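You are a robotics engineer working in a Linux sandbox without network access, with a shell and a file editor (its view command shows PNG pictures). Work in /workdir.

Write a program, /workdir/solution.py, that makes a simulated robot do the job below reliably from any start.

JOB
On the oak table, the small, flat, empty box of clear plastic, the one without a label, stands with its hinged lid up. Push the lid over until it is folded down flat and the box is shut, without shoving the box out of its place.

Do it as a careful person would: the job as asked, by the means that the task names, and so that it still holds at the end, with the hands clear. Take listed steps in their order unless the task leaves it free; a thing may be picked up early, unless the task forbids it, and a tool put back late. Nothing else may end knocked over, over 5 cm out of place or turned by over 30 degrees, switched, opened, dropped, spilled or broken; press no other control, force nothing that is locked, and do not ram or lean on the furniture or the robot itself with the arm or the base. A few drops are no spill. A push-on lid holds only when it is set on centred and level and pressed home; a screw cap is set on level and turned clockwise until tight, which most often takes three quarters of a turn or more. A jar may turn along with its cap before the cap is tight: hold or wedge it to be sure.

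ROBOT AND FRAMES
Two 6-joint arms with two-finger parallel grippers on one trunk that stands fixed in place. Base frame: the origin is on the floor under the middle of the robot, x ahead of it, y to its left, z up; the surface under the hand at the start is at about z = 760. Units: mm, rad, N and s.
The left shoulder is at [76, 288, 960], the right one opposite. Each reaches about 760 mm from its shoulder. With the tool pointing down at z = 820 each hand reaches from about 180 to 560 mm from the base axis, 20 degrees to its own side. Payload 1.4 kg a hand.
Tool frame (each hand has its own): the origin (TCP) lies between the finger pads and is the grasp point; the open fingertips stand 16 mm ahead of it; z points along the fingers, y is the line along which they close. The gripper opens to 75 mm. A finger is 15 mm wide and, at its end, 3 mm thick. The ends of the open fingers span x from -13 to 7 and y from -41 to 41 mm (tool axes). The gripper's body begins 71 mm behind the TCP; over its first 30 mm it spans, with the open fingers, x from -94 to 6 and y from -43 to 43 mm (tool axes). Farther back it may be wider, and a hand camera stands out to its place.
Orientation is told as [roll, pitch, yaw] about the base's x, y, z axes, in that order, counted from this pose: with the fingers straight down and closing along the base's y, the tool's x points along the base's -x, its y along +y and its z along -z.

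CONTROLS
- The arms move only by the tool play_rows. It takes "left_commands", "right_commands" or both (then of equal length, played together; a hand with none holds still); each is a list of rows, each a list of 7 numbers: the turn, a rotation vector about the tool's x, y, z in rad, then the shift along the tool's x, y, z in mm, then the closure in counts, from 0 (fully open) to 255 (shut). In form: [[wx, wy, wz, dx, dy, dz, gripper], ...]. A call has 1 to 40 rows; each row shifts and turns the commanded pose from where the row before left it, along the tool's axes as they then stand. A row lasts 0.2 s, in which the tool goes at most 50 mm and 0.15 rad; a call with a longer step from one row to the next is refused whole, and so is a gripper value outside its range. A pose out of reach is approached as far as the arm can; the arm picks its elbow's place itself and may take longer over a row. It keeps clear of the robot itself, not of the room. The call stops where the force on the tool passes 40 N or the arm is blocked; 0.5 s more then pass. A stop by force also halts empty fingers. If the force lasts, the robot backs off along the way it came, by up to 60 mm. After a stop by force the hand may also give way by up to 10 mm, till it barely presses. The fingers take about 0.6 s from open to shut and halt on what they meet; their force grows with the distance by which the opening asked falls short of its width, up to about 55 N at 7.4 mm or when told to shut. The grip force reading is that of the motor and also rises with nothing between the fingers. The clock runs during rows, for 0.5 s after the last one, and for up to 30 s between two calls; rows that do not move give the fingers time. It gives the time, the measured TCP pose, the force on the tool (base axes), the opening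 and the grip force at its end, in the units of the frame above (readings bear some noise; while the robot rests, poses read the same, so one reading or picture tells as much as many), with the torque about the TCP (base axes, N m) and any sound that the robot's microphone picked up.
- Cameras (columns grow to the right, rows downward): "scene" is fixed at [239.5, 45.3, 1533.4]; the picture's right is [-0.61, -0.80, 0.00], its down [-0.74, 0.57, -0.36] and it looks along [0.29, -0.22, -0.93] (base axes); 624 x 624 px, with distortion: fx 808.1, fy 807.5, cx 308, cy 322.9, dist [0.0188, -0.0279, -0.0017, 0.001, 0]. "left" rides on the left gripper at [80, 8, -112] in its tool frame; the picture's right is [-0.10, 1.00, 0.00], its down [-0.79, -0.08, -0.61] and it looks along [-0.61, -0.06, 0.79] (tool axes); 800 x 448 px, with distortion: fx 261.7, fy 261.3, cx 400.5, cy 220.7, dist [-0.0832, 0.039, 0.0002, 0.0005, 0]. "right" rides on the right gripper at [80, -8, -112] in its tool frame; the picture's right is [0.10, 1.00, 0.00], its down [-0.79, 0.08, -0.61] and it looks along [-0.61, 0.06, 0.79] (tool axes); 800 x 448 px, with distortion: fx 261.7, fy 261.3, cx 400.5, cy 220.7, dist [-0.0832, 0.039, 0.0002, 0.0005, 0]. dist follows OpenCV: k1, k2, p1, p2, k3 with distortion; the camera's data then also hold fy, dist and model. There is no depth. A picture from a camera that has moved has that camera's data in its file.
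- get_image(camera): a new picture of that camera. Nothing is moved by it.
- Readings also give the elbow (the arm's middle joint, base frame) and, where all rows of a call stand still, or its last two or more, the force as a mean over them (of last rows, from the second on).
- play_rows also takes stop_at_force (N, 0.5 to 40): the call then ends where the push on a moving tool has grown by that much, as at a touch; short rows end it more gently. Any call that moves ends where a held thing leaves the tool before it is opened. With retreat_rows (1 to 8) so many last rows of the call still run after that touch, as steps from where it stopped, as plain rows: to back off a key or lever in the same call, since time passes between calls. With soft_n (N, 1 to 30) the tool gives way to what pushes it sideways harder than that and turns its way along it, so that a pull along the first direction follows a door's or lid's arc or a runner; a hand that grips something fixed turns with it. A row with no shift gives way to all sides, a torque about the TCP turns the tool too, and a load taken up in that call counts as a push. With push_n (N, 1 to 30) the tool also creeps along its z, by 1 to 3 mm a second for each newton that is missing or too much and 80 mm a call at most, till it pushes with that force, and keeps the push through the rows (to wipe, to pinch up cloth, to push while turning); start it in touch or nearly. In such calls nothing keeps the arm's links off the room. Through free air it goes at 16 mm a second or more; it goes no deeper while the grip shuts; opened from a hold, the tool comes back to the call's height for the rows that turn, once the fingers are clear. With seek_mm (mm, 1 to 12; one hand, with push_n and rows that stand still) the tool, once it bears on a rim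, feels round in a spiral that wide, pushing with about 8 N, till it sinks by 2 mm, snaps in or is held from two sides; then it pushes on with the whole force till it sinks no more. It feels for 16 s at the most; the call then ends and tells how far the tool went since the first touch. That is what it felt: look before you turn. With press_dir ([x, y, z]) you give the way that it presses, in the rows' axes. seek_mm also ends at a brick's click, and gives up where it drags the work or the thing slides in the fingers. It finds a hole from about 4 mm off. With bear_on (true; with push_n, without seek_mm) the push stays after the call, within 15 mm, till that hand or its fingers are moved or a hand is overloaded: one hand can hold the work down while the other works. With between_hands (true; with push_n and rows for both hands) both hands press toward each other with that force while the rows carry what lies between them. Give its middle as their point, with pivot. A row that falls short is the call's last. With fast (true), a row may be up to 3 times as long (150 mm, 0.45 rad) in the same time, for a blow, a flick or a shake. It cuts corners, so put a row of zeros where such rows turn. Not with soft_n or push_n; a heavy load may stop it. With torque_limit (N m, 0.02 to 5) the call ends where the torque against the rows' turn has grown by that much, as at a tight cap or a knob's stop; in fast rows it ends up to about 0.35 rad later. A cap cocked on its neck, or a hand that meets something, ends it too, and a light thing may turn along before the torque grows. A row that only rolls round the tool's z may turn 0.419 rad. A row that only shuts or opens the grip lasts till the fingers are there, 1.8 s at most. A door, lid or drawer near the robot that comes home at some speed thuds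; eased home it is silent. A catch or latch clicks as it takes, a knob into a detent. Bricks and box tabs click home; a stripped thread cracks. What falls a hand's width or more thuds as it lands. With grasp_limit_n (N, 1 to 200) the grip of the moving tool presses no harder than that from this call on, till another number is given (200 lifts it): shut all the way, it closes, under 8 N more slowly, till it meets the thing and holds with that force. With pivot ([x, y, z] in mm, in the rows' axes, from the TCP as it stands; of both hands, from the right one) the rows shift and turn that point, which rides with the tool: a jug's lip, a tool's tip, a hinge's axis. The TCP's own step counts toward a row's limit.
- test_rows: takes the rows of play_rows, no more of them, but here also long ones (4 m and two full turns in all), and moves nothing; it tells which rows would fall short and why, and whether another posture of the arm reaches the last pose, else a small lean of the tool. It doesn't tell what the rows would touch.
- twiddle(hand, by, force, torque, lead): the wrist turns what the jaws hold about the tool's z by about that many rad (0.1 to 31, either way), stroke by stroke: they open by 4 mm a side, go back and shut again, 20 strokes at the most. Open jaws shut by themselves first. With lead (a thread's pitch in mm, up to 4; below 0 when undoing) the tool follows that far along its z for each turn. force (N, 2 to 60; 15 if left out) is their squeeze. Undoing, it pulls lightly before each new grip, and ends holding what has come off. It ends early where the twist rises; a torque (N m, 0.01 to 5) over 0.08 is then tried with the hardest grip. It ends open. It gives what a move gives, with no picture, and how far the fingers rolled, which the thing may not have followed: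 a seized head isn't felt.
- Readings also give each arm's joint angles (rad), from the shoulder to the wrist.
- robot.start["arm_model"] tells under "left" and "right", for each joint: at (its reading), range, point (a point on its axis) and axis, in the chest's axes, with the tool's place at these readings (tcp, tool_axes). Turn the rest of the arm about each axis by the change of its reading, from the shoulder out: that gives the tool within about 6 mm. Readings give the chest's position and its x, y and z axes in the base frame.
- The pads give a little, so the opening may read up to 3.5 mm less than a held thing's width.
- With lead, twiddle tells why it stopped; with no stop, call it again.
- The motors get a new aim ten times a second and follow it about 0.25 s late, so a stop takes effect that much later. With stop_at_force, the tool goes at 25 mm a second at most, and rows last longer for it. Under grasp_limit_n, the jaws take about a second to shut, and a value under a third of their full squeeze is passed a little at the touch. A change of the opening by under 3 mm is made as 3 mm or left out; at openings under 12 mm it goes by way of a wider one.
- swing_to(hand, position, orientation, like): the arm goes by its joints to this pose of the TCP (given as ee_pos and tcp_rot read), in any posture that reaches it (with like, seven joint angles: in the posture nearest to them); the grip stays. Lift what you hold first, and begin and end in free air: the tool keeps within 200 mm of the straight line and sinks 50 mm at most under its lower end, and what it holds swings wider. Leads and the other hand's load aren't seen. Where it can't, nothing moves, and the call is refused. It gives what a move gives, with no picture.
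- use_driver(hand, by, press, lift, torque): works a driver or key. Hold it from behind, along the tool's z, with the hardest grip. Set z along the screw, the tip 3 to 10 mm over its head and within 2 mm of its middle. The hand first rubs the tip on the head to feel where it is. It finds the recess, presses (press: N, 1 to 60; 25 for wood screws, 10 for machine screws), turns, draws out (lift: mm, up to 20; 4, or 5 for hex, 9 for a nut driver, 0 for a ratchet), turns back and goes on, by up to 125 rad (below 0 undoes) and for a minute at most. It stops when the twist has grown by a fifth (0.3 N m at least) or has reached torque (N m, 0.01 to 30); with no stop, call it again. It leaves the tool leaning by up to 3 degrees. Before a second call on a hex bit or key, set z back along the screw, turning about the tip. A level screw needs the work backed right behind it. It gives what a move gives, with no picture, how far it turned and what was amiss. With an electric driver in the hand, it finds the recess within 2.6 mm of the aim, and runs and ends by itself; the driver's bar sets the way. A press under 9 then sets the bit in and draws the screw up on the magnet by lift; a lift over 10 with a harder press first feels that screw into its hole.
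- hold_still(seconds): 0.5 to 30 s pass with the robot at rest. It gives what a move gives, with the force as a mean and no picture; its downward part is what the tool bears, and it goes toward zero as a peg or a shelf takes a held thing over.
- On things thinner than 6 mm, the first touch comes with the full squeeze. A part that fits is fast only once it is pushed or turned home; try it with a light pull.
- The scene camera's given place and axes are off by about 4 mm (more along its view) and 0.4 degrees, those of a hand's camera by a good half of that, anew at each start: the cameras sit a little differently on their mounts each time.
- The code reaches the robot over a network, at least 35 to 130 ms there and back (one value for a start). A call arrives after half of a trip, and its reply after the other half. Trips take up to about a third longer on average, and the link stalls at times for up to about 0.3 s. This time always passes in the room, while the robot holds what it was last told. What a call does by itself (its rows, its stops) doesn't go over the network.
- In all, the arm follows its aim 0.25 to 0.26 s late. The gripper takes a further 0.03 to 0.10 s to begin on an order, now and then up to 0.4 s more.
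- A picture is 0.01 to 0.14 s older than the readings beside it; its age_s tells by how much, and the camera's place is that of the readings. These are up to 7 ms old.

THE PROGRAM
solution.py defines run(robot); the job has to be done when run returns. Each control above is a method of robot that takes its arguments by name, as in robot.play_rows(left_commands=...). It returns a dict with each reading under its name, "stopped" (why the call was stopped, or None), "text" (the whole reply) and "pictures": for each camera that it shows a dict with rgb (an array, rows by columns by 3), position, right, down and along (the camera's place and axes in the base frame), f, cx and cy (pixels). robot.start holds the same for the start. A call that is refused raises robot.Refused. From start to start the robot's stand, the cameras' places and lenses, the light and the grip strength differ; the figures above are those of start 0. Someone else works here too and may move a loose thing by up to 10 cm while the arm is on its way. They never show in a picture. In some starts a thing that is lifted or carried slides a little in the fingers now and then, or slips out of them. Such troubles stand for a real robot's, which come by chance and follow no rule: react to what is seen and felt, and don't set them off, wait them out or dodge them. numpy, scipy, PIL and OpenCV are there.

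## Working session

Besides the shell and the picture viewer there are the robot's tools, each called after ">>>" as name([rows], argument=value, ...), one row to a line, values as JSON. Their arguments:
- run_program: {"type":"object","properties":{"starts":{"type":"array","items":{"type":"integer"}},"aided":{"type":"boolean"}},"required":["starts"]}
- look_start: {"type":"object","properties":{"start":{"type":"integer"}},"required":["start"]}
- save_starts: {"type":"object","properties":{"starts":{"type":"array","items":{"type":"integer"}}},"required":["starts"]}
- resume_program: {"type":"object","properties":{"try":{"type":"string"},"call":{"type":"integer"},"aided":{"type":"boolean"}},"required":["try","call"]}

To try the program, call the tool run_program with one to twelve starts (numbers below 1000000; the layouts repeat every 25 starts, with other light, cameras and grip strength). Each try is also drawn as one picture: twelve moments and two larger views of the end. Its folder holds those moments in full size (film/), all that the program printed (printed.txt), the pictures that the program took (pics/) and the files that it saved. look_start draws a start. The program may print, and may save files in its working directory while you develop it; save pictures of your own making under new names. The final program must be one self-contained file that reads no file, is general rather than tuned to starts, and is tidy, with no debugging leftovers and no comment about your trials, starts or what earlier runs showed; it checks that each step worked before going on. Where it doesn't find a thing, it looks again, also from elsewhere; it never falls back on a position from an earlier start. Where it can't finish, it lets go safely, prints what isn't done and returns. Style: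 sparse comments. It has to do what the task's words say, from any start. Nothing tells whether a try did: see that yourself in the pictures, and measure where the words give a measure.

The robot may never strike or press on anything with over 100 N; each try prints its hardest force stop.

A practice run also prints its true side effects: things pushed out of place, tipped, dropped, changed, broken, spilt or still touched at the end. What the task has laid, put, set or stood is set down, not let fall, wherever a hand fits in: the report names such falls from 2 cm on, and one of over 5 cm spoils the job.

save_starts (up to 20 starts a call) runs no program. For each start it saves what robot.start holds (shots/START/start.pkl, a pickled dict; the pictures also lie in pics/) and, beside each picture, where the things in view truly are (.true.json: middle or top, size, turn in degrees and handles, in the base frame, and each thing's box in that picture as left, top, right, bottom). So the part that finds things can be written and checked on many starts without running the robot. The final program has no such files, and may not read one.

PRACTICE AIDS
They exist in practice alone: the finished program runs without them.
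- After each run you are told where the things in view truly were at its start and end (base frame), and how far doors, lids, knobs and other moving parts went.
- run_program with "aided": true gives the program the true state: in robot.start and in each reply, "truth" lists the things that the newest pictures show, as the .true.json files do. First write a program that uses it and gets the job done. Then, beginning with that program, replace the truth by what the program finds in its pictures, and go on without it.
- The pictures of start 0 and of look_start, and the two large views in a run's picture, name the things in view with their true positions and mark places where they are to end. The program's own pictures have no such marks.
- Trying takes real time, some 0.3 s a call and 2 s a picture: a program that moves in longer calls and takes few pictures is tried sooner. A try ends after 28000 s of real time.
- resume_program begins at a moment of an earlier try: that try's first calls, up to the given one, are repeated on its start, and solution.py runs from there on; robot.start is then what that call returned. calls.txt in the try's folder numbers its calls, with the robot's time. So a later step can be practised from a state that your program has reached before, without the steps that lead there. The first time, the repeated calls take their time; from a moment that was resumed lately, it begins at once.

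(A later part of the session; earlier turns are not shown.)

>>> run_program(starts=[1001,2102,3203,4304,5405,6506,7607,8708,9809,10910,12011,13112])

```text
start 1001: the program ran to its end; ended at 49 s after 39 calls; force stops 0; side effects: none; picture: runs/015_start1001/film.png
truly, at the start (base frame, mm): flat parts box lid middle [575.0, 26.0, 789.0], turned to 90.0 degrees (shut 0.0, open 170.0); insulating tape middle [445.0, 10.0, 769.0], turned 90.0 degrees; pliers middle [453.0, -198.0, 768.0], turned 94.0 degrees; servo extension lead middle [559.0, 223.0, 761.0]; silver hex driver middle [574.0, -26.0, 763.0], turned 90.0 degrees; deep-dish wheel middle [586.0, -183.0, 765.0], turned 100.0 degrees; corner zip bag middle [545.0, 285.0, 761.0], turned 90.0 degrees; silver can motor middle [597.0, 180.0, 767.0], turned -10.0 degrees; deep-dish wheel middle [605.0, -123.0, 765.0], turned -11.0 degrees; brown screw carton lid middle [575.0, -248.0, 773.0], turned 93.0 degrees; small red plug middle [591.0, 6.0, 762.0], turned 105.0 degrees; purple speed controller middle [606.0, 134.0, 765.0], turned 62.0 degrees; bare-ended red wire middle [598.0, 192.0, 762.0]; brown screw carton middle [575.0, -248.0, 768.0], turned 93.0 degrees; fan bag middle [593.0, 85.0, 762.0], turned 90.0 degrees; flat parts box middle [593.0, 34.0, 765.0], turned 114.0 degrees
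truly, at the end (base frame, mm): flat parts box lid middle [592.0, 33.0, 773.0], turned to -0.0 degrees (shut 0.0, open 170.0); pliers middle [453.0, -198.0, 768.0], turned 94.0 degrees; parts tray middle [455.0, 420.0, 770.0], turned 88.0 degrees; corner zip bag middle [545.0, 285.0, 761.0], turned 90.0 degrees; servo extension lead middle [559.0, 223.0, 761.0]; brown screw carton lid middle [575.0, -248.0, 773.0], turned 93.0 degrees; brown screw carton middle [575.0, -248.0, 768.0], turned 93.0 degrees; 300 mAh battery pack middle [550.0, 422.0, 765.0], turned 84.0 degrees; insulating tape middle [445.0, 10.0, 769.0], turned 90.0 degrees; hex driver middle [420.0, 590.0, 766.0], turned 94.0 degrees; deep-dish wheel middle [586.0, -183.0, 765.0], turned 100.0 degrees; silver can motor middle [597.0, 180.0, 767.0], turned -10.0 degrees; bare-ended red wire middle [598.0, 192.0, 762.0]; grey parts carton lid middle [610.0, -406.0, 787.0], turned -177.0 degrees; servo socket middle [613.0, 205.0, 762.0], turned 30.0 degrees; grey parts carton middle [610.0, -406.0, 777.0], turned -177.0 degrees
truly, parts that move: flat parts box lid turns from 0 (shut) to 170 (open) degrees: 90 at the start, -0 to 90 on the way, -0 at the end; labelled parts box lid turns from 0 (shut) to 170 (open) degrees: -0 at the start, -0 to -0 on the way, -0 at the end
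The box is shut.

start 2102: the program ran to its end; ended at 41 s after 29 calls; force stops 0; side effects: none; picture: runs/015_start2102/film.png
truly, at the start (base frame, mm): flat parts box lid middle [575.0, -25.0, 789.0], turned to 90.0 degrees (shut 0.0, open 170.0); servo extension lead middle [559.0, 173.0, 761.0]; corner zip bag middle [545.0, 235.0, 761.0], turned 90.0 degrees; insulating tape middle [445.0, -40.0, 769.0], turned 90.0 degrees; silver can motor middle [597.0, 130.0, 767.0], turned -10.0 degrees; parts tray middle [455.0, 370.0, 770.0], turned 88.0 degrees; bare-ended red wire middle [598.0, 142.0, 762.0]; pliers middle [453.0, -249.0, 768.0], turned 94.0 degrees; servo socket middle [613.0, 154.0, 762.0], turned 30.0 degrees; purple speed controller middle [606.0, 84.0, 765.0], turned 62.0 degrees; black motor wire middle [620.0, 110.0, 762.0]; fan bag middle [593.0, 35.0, 762.0], turned 90.0 degrees; gold bullet plug middle [632.0, 135.0, 761.0], turned 118.0 degrees; black controller lead middle [635.0, 105.0, 761.0]; small cooling fan middle [616.0, 32.0, 762.0], turned 90.0 degrees; 300 mAh battery pack middle [550.0, 372.0, 765.0], turned 84.0 degrees
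truly, at the end (base frame, mm): flat parts box lid middle [594.0, -17.0, 773.0], turned to -0.0 degrees (shut 0.0, open 170.0); pliers middle [453.0, -249.0, 768.0], turned 94.0 degrees; parts tray middle [455.0, 370.0, 770.0], turned 88.0 degrees; hex driver middle [420.0, 540.0, 766.0], turned 94.0 degrees; corner zip bag middle [545.0, 235.0, 761.0], turned 90.0 degrees; 300 mAh pack plug middle [528.0, 406.0, 763.0], turned -168.0 degrees; 300 mAh battery pack middle [550.0, 372.0, 765.0], turned 84.0 degrees; insulating tape middle [445.0, -40.0, 769.0], turned 90.0 degrees; brown screw carton lid middle [575.0, -298.0, 773.0], turned 93.0 degrees; brown screw carton middle [575.0, -298.0, 768.0], turned 93.0 degrees; servo extension lead middle [559.0, 173.0, 761.0]; deep-dish wheel middle [586.0, -233.0, 765.0], turned 100.0 degrees; deep-dish wheel middle [605.0, -173.0, 765.0], turned -11.0 degrees; deep-dish wheel middle [617.0, -208.0, 765.0], turned -48.0 degrees; bare-ended red wire middle [598.0, 142.0, 762.0]; silver can motor middle [597.0, 130.0, 767.0], turned -10.0 degrees
truly, parts that move: flat parts box lid turns from 0 (shut) to 170 (open) degrees: 90 at the start, -0 to 90 on the way, -0 at the end; labelled parts box lid turns from 0 (shut) to 170 (open) degrees: -0 at the start, -0 to -0 on the way, -0 at the end
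The box is shut.

start 3203: the program ran to its end; ended at 47 s after 37 calls; force stops 0; side effects: none; picture: runs/015_start3203/film.png
truly, at the start (base frame, mm): flat parts box lid middle [575.0, -75.0, 789.0], turned to 90.0 degrees (shut 0.0, open 170.0); insulating tape middle [445.0, -90.0, 769.0], turned 90.0 degrees; black cap screw middle [428.0, 269.0, 766.0], turned 88.0 degrees; black cap screw middle [465.0, 267.0, 766.0], turned 88.0 degrees; servo extension lead middle [559.0, 123.0, 761.0]; black cap screw middle [480.0, 269.0, 766.0], turned 88.0 degrees; long silver screw middle [505.0, 246.0, 762.0], turned 90.0 degrees; corner zip bag middle [545.0, 185.0, 761.0], turned 90.0 degrees; long silver screw middle [526.0, 240.0, 762.0], turned 90.0 degrees; parts tray middle [455.0, 320.0, 770.0], turned 88.0 degrees; silver can motor middle [597.0, 80.0, 767.0], turned -10.0 degrees; bare-ended red wire middle [598.0, 92.0, 762.0]; purple speed controller middle [606.0, 34.0, 765.0], turned 62.0 degrees; servo socket middle [613.0, 104.0, 762.0], turned 30.0 degrees; pliers middle [453.0, -299.0, 768.0], turned 94.0 degrees; fan bag middle [593.0, -15.0, 762.0], turned 90.0 degrees
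truly, at the end (base frame, mm): flat parts box lid middle [593.0, -66.0, 773.0], turned to -0.0 degrees (shut 0.0, open 170.0); black cap screw middle [428.0, 269.0, 766.0], turned 88.0 degrees; parts tray middle [455.0, 320.0, 770.0], turned 88.0 degrees; pliers middle [453.0, -299.0, 768.0], turned 94.0 degrees; black cap screw middle [465.0, 267.0, 766.0], turned 88.0 degrees; black cap screw middle [480.0, 269.0, 766.0], turned 88.0 degrees; hex driver middle [420.0, 490.0, 766.0], turned 94.0 degrees; long silver screw middle [505.0, 246.0, 762.0], turned 90.0 degrees; insulating tape middle [445.0, -90.0, 769.0], turned 90.0 degrees; long silver screw middle [526.0, 240.0, 762.0], turned 90.0 degrees; 300 mAh pack plug middle [528.0, 356.0, 763.0], turned -168.0 degrees; 300 mAh battery pack middle [550.0, 322.0, 765.0], turned 84.0 degrees; corner zip bag middle [545.0, 185.0, 761.0], turned 90.0 degrees; brown screw carton lid middle [575.0, -348.0, 773.0], turned 93.0 degrees; brown screw carton middle [575.0, -348.0, 768.0], turned 93.0 degrees; deep-dish wheel middle [586.0, -283.0, 765.0], turned 100.0 degrees
truly, parts that move: flat parts box lid turns from 0 (shut) to 170 (open) degrees: 90 at the start, -0 to 90 on the way, -0 at the end; labelled parts box lid turns from 0 (shut) to 170 (open) degrees: -0 at the start, -0 to -0 on the way, -0 at the end
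The box is shut.

start 4304: the program ran to its end; ended at 49 s after 35 calls; force stops 0; side effects: none; picture: runs/015_start4304/film.png
truly, at the start (base frame, mm): flat parts box lid middle [575.0, 25.0, 789.0], turned to 90.0 degrees (shut 0.0, open 170.0); pliers middle [453.0, -199.0, 768.0], turned 94.0 degrees; insulating tape middle [445.0, 10.0, 769.0], turned 90.0 degrees; deep-dish wheel middle [586.0, -183.0, 765.0], turned 100.0 degrees; brown screw carton lid middle [575.0, -248.0, 773.0], turned 93.0 degrees; servo extension lead middle [559.0, 223.0, 761.0]; brown screw carton middle [575.0, -248.0, 768.0], turned 93.0 degrees; silver hex driver middle [574.0, -26.0, 763.0], turned 90.0 degrees; deep-dish wheel middle [605.0, -123.0, 765.0], turned -11.0 degrees; corner zip bag middle [545.0, 285.0, 761.0], turned 90.0 degrees; silver can motor middle [597.0, 180.0, 767.0], turned -10.0 degrees; purple speed controller middle [606.0, 134.0, 765.0], turned 62.0 degrees; flat parts box middle [593.0, 34.0, 765.0], turned 114.0 degrees; fan bag middle [593.0, 85.0, 762.0], turned 90.0 degrees; deep-dish wheel middle [617.0, -158.0, 765.0], turned -48.0 degrees; bare-ended red wire middle [598.0, 192.0, 762.0]
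truly, at the end (base frame, mm): flat parts box lid middle [593.0, 33.0, 773.0], turned to -0.0 degrees (shut 0.0, open 170.0); pliers middle [453.0, -199.0, 768.0], turned 94.0 degrees; parts tray middle [455.0, 420.0, 770.0], turned 88.0 degrees; corner zip bag middle [545.0, 285.0, 761.0], turned 90.0 degrees; servo extension lead middle [559.0, 223.0, 761.0]; brown screw carton lid middle [575.0, -248.0, 773.0], turned 93.0 degrees; brown screw carton middle [575.0, -248.0, 768.0], turned 93.0 degrees; 300 mAh battery pack middle [550.0, 422.0, 765.0], turned 84.0 degrees; insulating tape middle [445.0, 10.0, 769.0], turned 90.0 degrees; hex driver middle [420.0, 590.0, 766.0], turned 94.0 degrees; deep-dish wheel middle [586.0, -183.0, 765.0], turned 100.0 degrees; red battery lead middle [546.0, 451.0, 764.0]; black battery lead middle [548.0, 453.0, 764.0]; silver can motor middle [597.0, 180.0, 767.0], turned -10.0 degrees; bare-ended red wire middle [598.0, 192.0, 762.0]; grey parts carton lid middle [610.0, -406.0, 787.0], turned -178.0 degrees
truly, parts that move: flat parts box lid turns from 0 (shut) to 170 (open) degrees: 90 at the start, -0 to 90 on the way, -0 at the end; labelled parts box lid turns from 0 (shut) to 170 (open) degrees: -0 at the start, -0 to -0 on the way, -0 at the end
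The box is shut.

start 5405: the program ran to its end; ended at 40 s after 27 calls; force stops 0; side effects: none; picture: runs/015_start5405/film.png
truly, at the start (base frame, mm): flat parts box lid middle [575.0, -24.0, 789.0], turned to 90.0 degrees (shut 0.0, open 170.0); insulating tape middle [445.0, -40.0, 769.0], turned 90.0 degrees; pliers middle [453.0, -248.0, 768.0], turned 94.0 degrees; silver hex driver middle [574.0, -76.0, 763.0], turned 90.0 degrees; deep-dish wheel middle [586.0, -233.0, 765.0], turned 100.0 degrees; deep-dish wheel middle [605.0, -173.0, 765.0], turned -11.0 degrees; small red plug middle [591.0, -44.0, 762.0], turned 105.0 degrees; brown screw carton lid middle [575.0, -298.0, 773.0], turned 93.0 degrees; servo extension lead middle [559.0, 173.0, 761.0]; flat parts box middle [593.0, -16.0, 765.0], turned 114.0 degrees; brown screw carton middle [575.0, -298.0, 768.0], turned 93.0 degrees; deep-dish wheel middle [618.0, -208.0, 765.0], turned -48.0 degrees; corner zip bag middle [545.0, 235.0, 761.0], turned 90.0 degrees; grey-spoked wheel middle [628.0, -147.0, 764.0], turned 63.0 degrees; parts tray middle [455.0, 370.0, 770.0], turned 88.0 degrees; silver can motor middle [597.0, 130.0, 767.0], turned -10.0 degrees
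truly, at the end (base frame, mm): flat parts box lid middle [593.0, -16.0, 773.0], turned to -0.0 degrees (shut 0.0, open 170.0); pliers middle [453.0, -248.0, 768.0], turned 94.0 degrees; parts tray middle [455.0, 370.0, 770.0], turned 88.0 degrees; hex driver middle [420.0, 540.0, 766.0], turned 94.0 degrees; corner zip bag middle [545.0, 235.0, 761.0], turned 90.0 degrees; 300 mAh battery pack middle [550.0, 372.0, 765.0], turned 84.0 degrees; insulating tape middle [445.0, -40.0, 769.0], turned 90.0 degrees; brown screw carton lid middle [575.0, -298.0, 773.0], turned 93.0 degrees; brown screw carton middle [575.0, -298.0, 768.0], turned 93.0 degrees; servo extension lead middle [559.0, 173.0, 761.0]; deep-dish wheel middle [586.0, -233.0, 765.0], turned 100.0 degrees; deep-dish wheel middle [605.0, -173.0, 765.0], turned -11.0 degrees; deep-dish wheel middle [618.0, -208.0, 765.0], turned -48.0 degrees; bare-ended red wire middle [598.0, 142.0, 762.0]; silver can motor middle [597.0, 130.0, 767.0], turned -10.0 degrees; 450 mAh battery pack middle [625.0, 368.0, 766.0], turned 94.0 degrees
truly, parts that move: flat parts box lid turns from 0 (shut) to 170 (open) degrees: 90 at the start, -0 to 90 on the way, -0 at the end; labelled parts box lid turns from 0 (shut) to 170 (open) degrees: -0 at the start, -0 to -0 on the way, -0 at the end
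The box is shut.

start 6506: the program ran to its end; ended at 50 s after 39 calls; force stops 0; side effects: none; picture: runs/015_start6506/film.png
truly, at the start (base frame, mm): flat parts box lid middle [575.0, -75.0, 789.0], turned to 90.0 degrees (shut 0.0, open 170.0); insulating tape middle [445.0, -90.0, 769.0], turned 90.0 degrees; pliers middle [453.0, -299.0, 768.0], turned 94.0 degrees; silver hex driver middle [574.0, -126.0, 763.0], turned 90.0 degrees; deep-dish wheel middle [586.0, -283.0, 765.0], turned 100.0 degrees; deep-dish wheel middle [605.0, -223.0, 765.0], turned -11.0 degrees; brown screw carton lid middle [575.0, -348.0, 773.0], turned 93.0 degrees; small red plug middle [591.0, -94.0, 762.0], turned 105.0 degrees; brown screw carton middle [575.0, -348.0, 768.0], turned 93.0 degrees; deep-dish wheel middle [617.0, -258.0, 765.0], turned -48.0 degrees; flat parts box middle [593.0, -66.0, 765.0], turned 114.0 degrees; grey-spoked wheel middle [628.0, -197.0, 764.0], turned 63.0 degrees; deep-dish wheel middle [634.0, -287.0, 765.0], turned -122.0 degrees; grey-spoked wheel middle [649.0, -217.0, 764.0], turned 26.0 degrees; deep-dish wheel middle [655.0, -254.0, 765.0], turned -85.0 degrees; tiny beige plug middle [658.0, -232.0, 761.0], turned -160.0 degrees
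truly, at the end (base frame, mm): flat parts box lid middle [593.0, -66.0, 773.0], turned to -0.0 degrees (shut 0.0, open 170.0); pliers middle [453.0, -299.0, 768.0], turned 94.0 degrees; parts tray middle [455.0, 320.0, 770.0], turned 88.0 degrees; hex driver middle [420.0, 490.0, 766.0], turned 94.0 degrees; insulating tape middle [445.0, -90.0, 769.0], turned 90.0 degrees; 300 mAh pack plug middle [528.0, 356.0, 763.0], turned -168.0 degrees; 300 mAh battery pack middle [550.0, 322.0, 765.0], turned 84.0 degrees; corner zip bag middle [545.0, 185.0, 761.0], turned 90.0 degrees; brown screw carton lid middle [575.0, -348.0, 773.0], turned 93.0 degrees; brown screw carton middle [575.0, -348.0, 768.0], turned 93.0 degrees; deep-dish wheel middle [586.0, -283.0, 765.0], turned 100.0 degrees; servo extension lead middle [559.0, 123.0, 761.0]; hex driver middle [462.0, 518.0, 766.0], turned -99.0 degrees; deep-dish wheel middle [605.0, -223.0, 765.0], turned -11.0 degrees; hex driver middle [508.0, 498.0, 766.0], turned -78.0 degrees; silver hex driver middle [574.0, -126.0, 763.0], turned 90.0 degrees
truly, parts that move: flat parts box lid turns from 0 (shut) to 170 (open) degrees: 90 at the start, -0 to 90 on the way, -0 at the end; labelled parts box lid turns from 0 (shut) to 170 (open) degrees: -0 at the start, -0 to -0 on the way, -0 at the end
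The box is shut.

start 7607: the program ran to its end; ended at 49 s after 35 calls; force stops 0; side effects: none; picture: runs/015_start7607/film.png
truly, at the start (base frame, mm): flat parts box lid middle [575.0, 25.0, 789.0], turned to 90.0 degrees (shut 0.0, open 170.0); insulating tape middle [445.0, 10.0, 769.0], turned 90.0 degrees; servo extension lead middle [559.0, 223.0, 761.0]; pliers middle [453.0, -199.0, 768.0], turned 94.0 degrees; corner zip bag middle [545.0, 285.0, 761.0], turned 90.0 degrees; silver can motor middle [597.0, 180.0, 767.0], turned -10.0 degrees; purple speed controller middle [606.0, 134.0, 765.0], turned 62.0 degrees; fan bag middle [593.0, 85.0, 762.0], turned 90.0 degrees; servo socket middle [613.0, 204.0, 762.0], turned 30.0 degrees; black motor wire middle [620.0, 160.0, 762.0]; flat parts box middle [593.0, 34.0, 765.0], turned 114.0 degrees; small cooling fan middle [616.0, 82.0, 762.0], turned 90.0 degrees; parts tray middle [455.0, 420.0, 770.0], turned 88.0 degrees; black controller lead middle [635.0, 155.0, 761.0]; small red plug middle [591.0, 6.0, 762.0], turned 105.0 degrees; silver hex driver middle [574.0, -26.0, 763.0], turned 90.0 degrees
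truly, at the end (base frame, mm): flat parts box lid middle [593.0, 33.0, 773.0], turned to -0.0 degrees (shut 0.0, open 170.0); pliers middle [453.0, -199.0, 768.0], turned 94.0 degrees; parts tray middle [455.0, 420.0, 770.0], turned 88.0 degrees; corner zip bag middle [545.0, 285.0, 761.0], turned 90.0 degrees; servo extension lead middle [559.0, 223.0, 761.0]; brown screw carton lid middle [575.0, -248.0, 773.0], turned 93.0 degrees; brown screw carton middle [575.0, -248.0, 768.0], turned 93.0 degrees; 300 mAh battery pack middle [550.0, 422.0, 765.0], turned 84.0 degrees; 300 mAh pack plug middle [528.0, 456.0, 763.0], turned -168.0 degrees; insulating tape middle [445.0, 10.0, 769.0], turned 90.0 degrees; hex driver middle [420.0, 590.0, 766.0], turned 94.0 degrees; deep-dish wheel middle [586.0, -183.0, 765.0], turned 100.0 degrees; silver can motor middle [597.0, 180.0, 767.0], turned -10.0 degrees; bare-ended red wire middle [598.0, 192.0, 762.0]; grey parts carton lid middle [610.0, -406.0, 787.0], turned -178.0 degrees; servo socket middle [613.0, 204.0, 762.0], turned 30.0 degrees
truly, parts that move: flat parts box lid turns from 0 (shut) to 170 (open) degrees: 90 at the start, -0 to 90 on the way, -0 at the end; labelled parts box lid turns from 0 (shut) to 170 (open) degrees: -0 at the start, -0 to -0 on the way, -0 at the end
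The box is shut.

start 8708: the program ran to its end; ended at 50 s after 37 calls; force stops 0; side effects: none; picture: runs/015_start8708/film.png
truly, at the start (base frame, mm): flat parts box lid middle [575.0, -25.0, 789.0], turned to 90.0 degrees (shut 0.0, open 170.0); pliers middle [453.0, -249.0, 768.0], turned 94.0 degrees; insulating tape middle [445.0, -40.0, 769.0], turned 90.0 degrees; servo extension lead middle [559.0, 173.0, 761.0]; corner zip bag middle [545.0, 235.0, 761.0], turned 90.0 degrees; silver can motor middle [597.0, 130.0, 767.0], turned -10.0 degrees; bare-ended red wire middle [598.0, 142.0, 762.0]; deep-dish wheel middle [586.0, -233.0, 765.0], turned 100.0 degrees; silver hex driver middle [574.0, -76.0, 763.0], turned 90.0 degrees; purple speed controller middle [606.0, 84.0, 765.0], turned 62.0 degrees; parts tray middle [455.0, 370.0, 770.0], turned 88.0 degrees; brown screw carton lid middle [575.0, -298.0, 773.0], turned 93.0 degrees; servo socket middle [613.0, 154.0, 762.0], turned 30.0 degrees; deep-dish wheel middle [605.0, -173.0, 765.0], turned -11.0 degrees; brown screw carton middle [575.0, -298.0, 768.0], turned 93.0 degrees; black motor wire middle [620.0, 110.0, 762.0]
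truly, at the end (base frame, mm): flat parts box lid middle [593.0, -17.0, 773.0], turned to -0.0 degrees (shut 0.0, open 170.0); pliers middle [453.0, -249.0, 768.0], turned 94.0 degrees; black cap screw middle [465.0, 317.0, 766.0], turned 88.0 degrees; parts tray middle [455.0, 370.0, 770.0], turned 88.0 degrees; black cap screw middle [471.0, 331.0, 766.0], turned 88.0 degrees; black cap screw middle [427.0, 423.0, 766.0], turned 88.0 degrees; black cap screw middle [485.0, 334.0, 766.0], turned 88.0 degrees; long silver screw middle [505.0, 296.0, 762.0], turned 90.0 degrees; black cap screw middle [474.0, 422.0, 766.0], turned 88.0 degrees; long silver screw middle [526.0, 290.0, 762.0], turned 90.0 degrees; hex driver middle [420.0, 540.0, 766.0], turned 94.0 degrees; corner zip bag middle [545.0, 235.0, 761.0], turned 90.0 degrees; 300 mAh pack plug middle [528.0, 406.0, 763.0], turned -168.0 degrees; 300 mAh battery pack middle [550.0, 372.0, 765.0], turned 84.0 degrees; brown screw carton lid middle [575.0, -298.0, 773.0], turned 93.0 degrees; insulating tape middle [445.0, -40.0, 769.0], turned 90.0 degrees
truly, parts that move: flat parts box lid turns from 0 (shut) to 170 (open) degrees: 90 at the start, -0 to 90 on the way, -0 at the end; labelled parts box lid turns from 0 (shut) to 170 (open) degrees: -0 at the start, -0 to -0 on the way, -0 at the end
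The box is shut.

start 9809: the program ran to its end; ended at 44 s after 35 calls; force stops 0; side effects: none; picture: runs/015_start9809/film.png
truly, at the start (base frame, mm): flat parts box lid middle [575.0, -75.0, 789.0], turned to 90.0 degrees (shut 0.0, open 170.0); insulating tape middle [445.0, -90.0, 769.0], turned 90.0 degrees; pliers middle [453.0, -299.0, 768.0], turned 94.0 degrees; black cap screw middle [428.0, 269.0, 766.0], turned 88.0 degrees; silver hex driver middle [574.0, -126.0, 763.0], turned 90.0 degrees; black cap screw middle [465.0, 267.0, 766.0], turned 88.0 degrees; black cap screw middle [480.0, 269.0, 766.0], turned 88.0 degrees; small red plug middle [591.0, -94.0, 762.0], turned 105.0 degrees; black cap screw middle [471.0, 281.0, 766.0], turned 88.0 degrees; deep-dish wheel middle [605.0, -223.0, 765.0], turned -11.0 degrees; long silver screw middle [505.0, 246.0, 762.0], turned 90.0 degrees; deep-dish wheel middle [586.0, -283.0, 765.0], turned 100.0 degrees; flat parts box middle [593.0, -66.0, 765.0], turned 114.0 degrees; servo extension lead middle [559.0, 123.0, 761.0]; black cap screw middle [485.0, 284.0, 766.0], turned 88.0 degrees; corner zip bag middle [545.0, 185.0, 761.0], turned 90.0 degrees
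truly, at the end (base frame, mm): flat parts box lid middle [593.0, -66.0, 773.0], turned to -0.0 degrees (shut 0.0, open 170.0); black cap screw middle [428.0, 269.0, 766.0], turned 88.0 degrees; pliers middle [453.0, -299.0, 768.0], turned 94.0 degrees; parts tray middle [455.0, 320.0, 770.0], turned 88.0 degrees; black cap screw middle [465.0, 267.0, 766.0], turned 88.0 degrees; black cap screw middle [471.0, 281.0, 766.0], turned 88.0 degrees; black cap screw middle [480.0, 269.0, 766.0], turned 88.0 degrees; black cap screw middle [485.0, 284.0, 766.0], turned 88.0 degrees; hex driver middle [420.0, 490.0, 766.0], turned 94.0 degrees; long silver screw middle [505.0, 246.0, 762.0], turned 90.0 degrees; insulating tape middle [445.0, -90.0, 769.0], turned 90.0 degrees; long silver screw middle [526.0, 240.0, 762.0], turned 90.0 degrees; 300 mAh battery pack middle [550.0, 322.0, 765.0], turned 84.0 degrees; corner zip bag middle [545.0, 185.0, 761.0], turned 90.0 degrees; brown screw carton lid middle [575.0, -348.0, 773.0], turned 93.0 degrees; brown screw carton middle [575.0, -348.0, 768.0], turned 93.0 degrees
truly, parts that move: flat parts box lid turns from 0 (shut) to 170 (open) degrees: 90 at the start, -0 to 90 on the way, -0 at the end; labelled parts box lid turns from 0 (shut) to 170 (open) degrees: -0 at the start, -0 to -0 on the way, -0 at the end
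The box is shut.

start 10910: the program ran to its end; ended at 47 s after 33 calls; force stops 0; side effects: none; picture: runs/015_start10910/film.png
truly, at the start (base frame, mm): flat parts box lid middle [575.0, 26.0, 789.0], turned to 90.0 degrees (shut 0.0, open 170.0); insulating tape middle [445.0, 10.0, 769.0], turned 90.0 degrees; pliers middle [453.0, -198.0, 768.0], turned 94.0 degrees; servo extension lead middle [559.0, 223.0, 761.0]; corner zip bag middle [545.0, 285.0, 761.0], turned 90.0 degrees; silver can motor middle [597.0, 180.0, 767.0], turned -10.0 degrees; parts tray middle [455.0, 420.0, 770.0], turned 88.0 degrees; purple speed controller middle [606.0, 134.0, 765.0], turned 62.0 degrees; fan bag middle [593.0, 85.0, 762.0], turned 90.0 degrees; flat parts box middle [593.0, 34.0, 765.0], turned 114.0 degrees; black controller lead middle [634.0, 155.0, 761.0]; small cooling fan middle [616.0, 82.0, 762.0], turned 90.0 degrees; small red plug middle [591.0, 6.0, 762.0], turned 105.0 degrees; 300 mAh battery pack middle [550.0, 422.0, 765.0], turned 84.0 degrees; brown screw carton lid middle [575.0, -248.0, 773.0], turned 93.0 degrees; deep-dish wheel middle [586.0, -183.0, 765.0], turned 100.0 degrees
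truly, at the end (base frame, mm): flat parts box lid middle [593.0, 33.0, 773.0], turned to -0.0 degrees (shut 0.0, open 170.0); pliers middle [453.0, -198.0, 768.0], turned 94.0 degrees; parts tray middle [455.0, 420.0, 770.0], turned 88.0 degrees; corner zip bag middle [545.0, 285.0, 761.0], turned 90.0 degrees; servo extension lead middle [559.0, 223.0, 761.0]; brown screw carton lid middle [575.0, -248.0, 773.0], turned 93.0 degrees; brown screw carton middle [575.0, -248.0, 768.0], turned 93.0 degrees; 300 mAh battery pack middle [550.0, 422.0, 765.0], turned 84.0 degrees; 300 mAh pack plug middle [528.0, 456.0, 763.0], turned -168.0 degrees; insulating tape middle [445.0, 10.0, 769.0], turned 90.0 degrees; hex driver middle [420.0, 590.0, 766.0], turned 94.0 degrees; deep-dish wheel middle [586.0, -183.0, 765.0], turned 100.0 degrees; silver can motor middle [597.0, 180.0, 767.0], turned -10.0 degrees; bare-ended red wire middle [598.0, 192.0, 762.0]; grey parts carton lid middle [610.0, -406.0, 787.0], turned -177.0 degrees; servo socket middle [613.0, 205.0, 762.0], turned 30.0 degrees
truly, parts that move: flat parts box lid turns from 0 (shut) to 170 (open) degrees: 90 at the start, -0 to 90 on the way, -0 at the end; labelled parts box lid turns from 0 (shut) to 170 (open) degrees: -0 at the start, -0 to -0 on the way, -0 at the end
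The box is shut.

start 12011: the program ran to its end; ended at 44 s after 35 calls; force stops 0; side effects: none; picture: runs/015_start12011/film.png
truly, at the start (base frame, mm): flat parts box lid middle [575.0, -24.0, 789.0], turned to 90.0 degrees (shut 0.0, open 170.0); insulating tape middle [445.0, -40.0, 769.0], turned 90.0 degrees; long silver screw middle [505.0, 296.0, 762.0], turned 90.0 degrees; servo extension lead middle [559.0, 173.0, 761.0]; corner zip bag middle [545.0, 235.0, 761.0], turned 90.0 degrees; black cap screw middle [485.0, 334.0, 766.0], turned 88.0 degrees; long silver screw middle [526.0, 290.0, 762.0], turned 90.0 degrees; parts tray middle [455.0, 370.0, 770.0], turned 88.0 degrees; pliers middle [453.0, -248.0, 768.0], turned 94.0 degrees; silver can motor middle [597.0, 130.0, 767.0], turned -10.0 degrees; bare-ended red wire middle [598.0, 142.0, 762.0]; servo socket middle [613.0, 155.0, 762.0], turned 30.0 degrees; purple speed controller middle [606.0, 84.0, 765.0], turned 62.0 degrees; servo plug middle [623.0, 166.0, 762.0], turned -5.0 degrees; black motor wire middle [620.0, 110.0, 762.0]; 300 mAh battery pack middle [550.0, 372.0, 765.0], turned 84.0 degrees
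truly, at the end (base frame, mm): flat parts box lid middle [593.0, -17.0, 773.0], turned to -0.0 degrees (shut 0.0, open 170.0); pliers middle [453.0, -248.0, 768.0], turned 94.0 degrees; black cap screw middle [465.0, 318.0, 766.0], turned 88.0 degrees; parts tray middle [455.0, 370.0, 770.0], turned 88.0 degrees; black cap screw middle [471.0, 332.0, 766.0], turned 88.0 degrees; black cap screw middle [485.0, 334.0, 766.0], turned 88.0 degrees; long silver screw middle [505.0, 296.0, 762.0], turned 90.0 degrees; black cap screw middle [474.0, 422.0, 766.0], turned 88.0 degrees; long silver screw middle [526.0, 290.0, 762.0], turned 90.0 degrees; hex driver middle [420.0, 540.0, 766.0], turned 94.0 degrees; corner zip bag middle [545.0, 235.0, 761.0], turned 90.0 degrees; 300 mAh pack plug middle [528.0, 406.0, 763.0], turned -168.0 degrees; 300 mAh battery pack middle [550.0, 372.0, 765.0], turned 84.0 degrees; insulating tape middle [445.0, -40.0, 769.0], turned 90.0 degrees; brown screw carton lid middle [575.0, -298.0, 773.0], turned 93.0 degrees; red battery lead middle [546.0, 401.0, 764.0]
truly, parts that move: flat parts box lid turns from 0 (shut) to 170 (open) degrees: 90 at the start, -0 to 90 on the way, -0 at the end; labelled parts box lid turns from 0 (shut) to 170 (open) degrees: -0 at the start, -0 to -0 on the way, -0 at the end
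The box is shut.

start 13112: the program ran to its end; ended at 48 s after 37 calls; force stops 0; side effects: none; picture: runs/015_start13112/film.png
truly, at the start (base frame, mm): flat parts box lid middle [575.0, -75.0, 789.0], turned to 90.0 degrees (shut 0.0, open 170.0); insulating tape middle [445.0, -90.0, 769.0], turned 90.0 degrees; servo extension lead middle [559.0, 123.0, 761.0]; corner zip bag middle [545.0, 185.0, 761.0], turned 90.0 degrees; parts tray middle [455.0, 320.0, 770.0], turned 88.0 degrees; pliers middle [453.0, -299.0, 768.0], turned 94.0 degrees; silver can motor middle [597.0, 80.0, 767.0], turned -10.0 degrees; bare-ended red wire middle [598.0, 92.0, 762.0]; servo socket middle [613.0, 104.0, 762.0], turned 30.0 degrees; purple speed controller middle [606.0, 34.0, 765.0], turned 62.0 degrees; servo plug middle [623.0, 116.0, 762.0], turned -5.0 degrees; black motor wire middle [620.0, 60.0, 762.0]; 300 mAh battery pack middle [550.0, 322.0, 765.0], turned 84.0 degrees; fan bag middle [593.0, -15.0, 762.0], turned 90.0 degrees; 300 mAh pack plug middle [528.0, 356.0, 763.0], turned -168.0 degrees; black controller lead middle [635.0, 55.0, 761.0]
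truly, at the end (base frame, mm): flat parts box lid middle [594.0, -67.0, 773.0], turned to -0.0 degrees (shut 0.0, open 170.0); pliers middle [453.0, -299.0, 768.0], turned 94.0 degrees; parts tray middle [455.0, 320.0, 770.0], turned 88.0 degrees; hex driver middle [420.0, 490.0, 766.0], turned 94.0 degrees; insulating tape middle [445.0, -90.0, 769.0], turned 90.0 degrees; 300 mAh pack plug middle [528.0, 356.0, 763.0], turned -168.0 degrees; 300 mAh battery pack middle [550.0, 322.0, 765.0], turned 84.0 degrees; red battery lead middle [546.0, 351.0, 764.0]; black battery lead middle [548.0, 353.0, 764.0]; corner zip bag middle [545.0, 185.0, 761.0], turned 90.0 degrees; brown screw carton lid middle [575.0, -348.0, 773.0], turned 93.0 degrees; brown screw carton middle [575.0, -348.0, 768.0], turned 93.0 degrees; deep-dish wheel middle [586.0, -283.0, 765.0], turned 100.0 degrees; hex driver middle [462.0, 518.0, 766.0], turned -99.0 degrees; servo extension lead middle [559.0, 123.0, 761.0]; deep-dish wheel middle [605.0, -223.0, 765.0], turned -11.0 degrees
truly, parts that move: flat parts box lid turns from 0 (shut) to 170 (open) degrees: 90 at the start, -0 to 90 on the way, -0 at the end; labelled parts box lid turns from 0 (shut) to 170 (open) degrees: -0 at the start, -0 to -0 on the way, -0 at the end
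The box is shut.
```

View /workdir/runs/015_start1001/film.png

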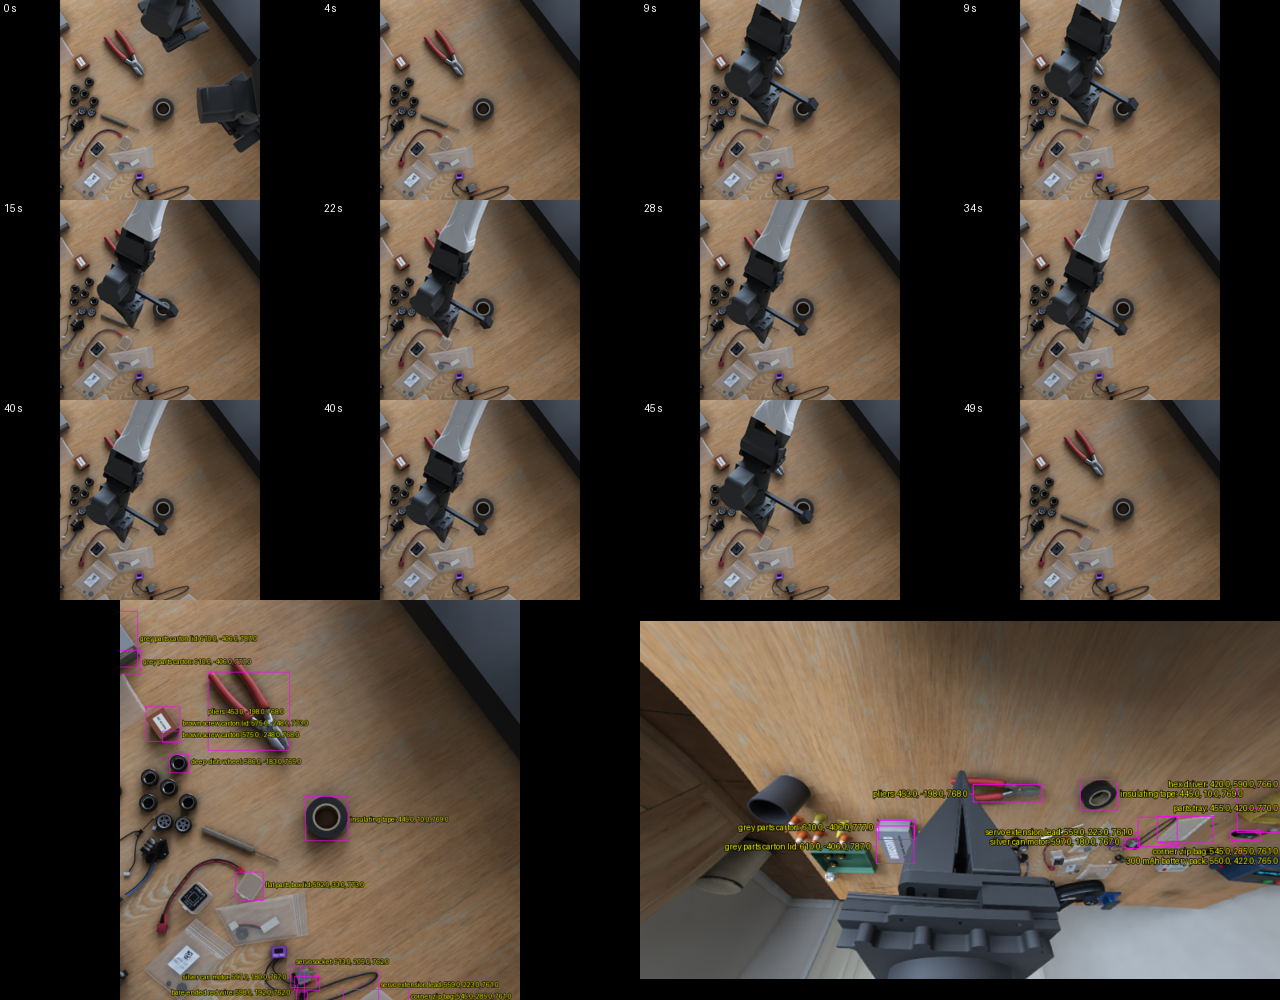

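```bash
cd /workdir && for d in runs/015_*; do echo "$d: $(cat $d/printed.txt | tr '\n' '|') clicks: $(grep -c -i click $d/calls.txt)"; done; cat runs/015_start5405/calls.txt | cut -c1-220; ls runs/015_start5405 runs/015_start5405/pics
```

```text
runs/015_start1001: The box is shut.| clicks: 0
runs/015_start10910: The box is shut.| clicks: 0
runs/015_start12011: The box is shut.| clicks: 0
runs/015_start13112: The box is shut.| clicks: 0
runs/015_start2102: The box is shut.| clicks: 0
runs/015_start3203: The box is shut.| clicks: 0
runs/015_start4304: The box is shut.| clicks: 0
runs/015_start5405: The box is shut.| clicks: 0
runs/015_start6506: The box is shut.| clicks: 0
runs/015_start7607: The box is shut.| clicks: 0
runs/015_start8708: The box is shut.| clicks: 0
runs/015_start9809: The box is shut.| clicks: 0
1 2.0 s play_rows
2 4.2 s play_rows
3 4.3 s get_image
4 9.5 s play_rows
5 9.6 s get_image
6 13.2 s play_rows
7 13.3 s get_image
8 15.5 s play_rows
9 15.6 s get_image
10 17.5 s play_rows
11 17.6 s get_image
12 19.7 s play_rows
13 19.8 s get_image
14 22.1 s play_rows
15 22.2 s get_image
16 24.3 s play_rows
17 24.4 s get_image
18 26.6 s play_rows
19 26.7 s get_image
20 28.6 s play_rows
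21 28.6 s get_image
22 30.6 s play_rows
23 32.6 s play_rows
24 32.7 s get_image
25 34.4 s play_rows
26 36.2 s play_rows
27 40.0 s play_rows
runs/015_start5405:
calls.txt
film
film.png
pics
printed.txt
solution.py

runs/015_start5405/pics:
000_left.json
000_left.png
000_right.json
000_right.png
000_scene.json
000_scene.png
003_scene.json
003_scene.png
006_right.json
006_right.png
008_right.json
008_right.png
011_right.json
011_right.png
013_right.json
013_right.png
015_right.json
015_right.png
018_right.json
018_right.png
020_right.json
020_right.png
022_right.json
022_right.png
025_right.json
025_right.png
028_right.json
028_right.png
```

```bash
cd /workdir && python3 - <<'E'
import glob
from PIL import Image, ImageDraw
ds=sorted(glob.glob('runs/015_*'))
W,H=400,300
im=Image.new('RGB',(4*W,3*H))
for i,d in enumerate(ds):
    f=sorted(glob.glob(d+'/pics/*.png'))[-1]
    p=Image.open(f).crop((320,130,480,250)).resize((W,H),Image.LANCZOS)
    ImageDraw.Draw(p).text((4,4),d[9:],fill='yellow')
    im.paste(p,((i%4)*W,(i//4)*H))
im.save('final_close.png')
E
```

```text
(no output)
```

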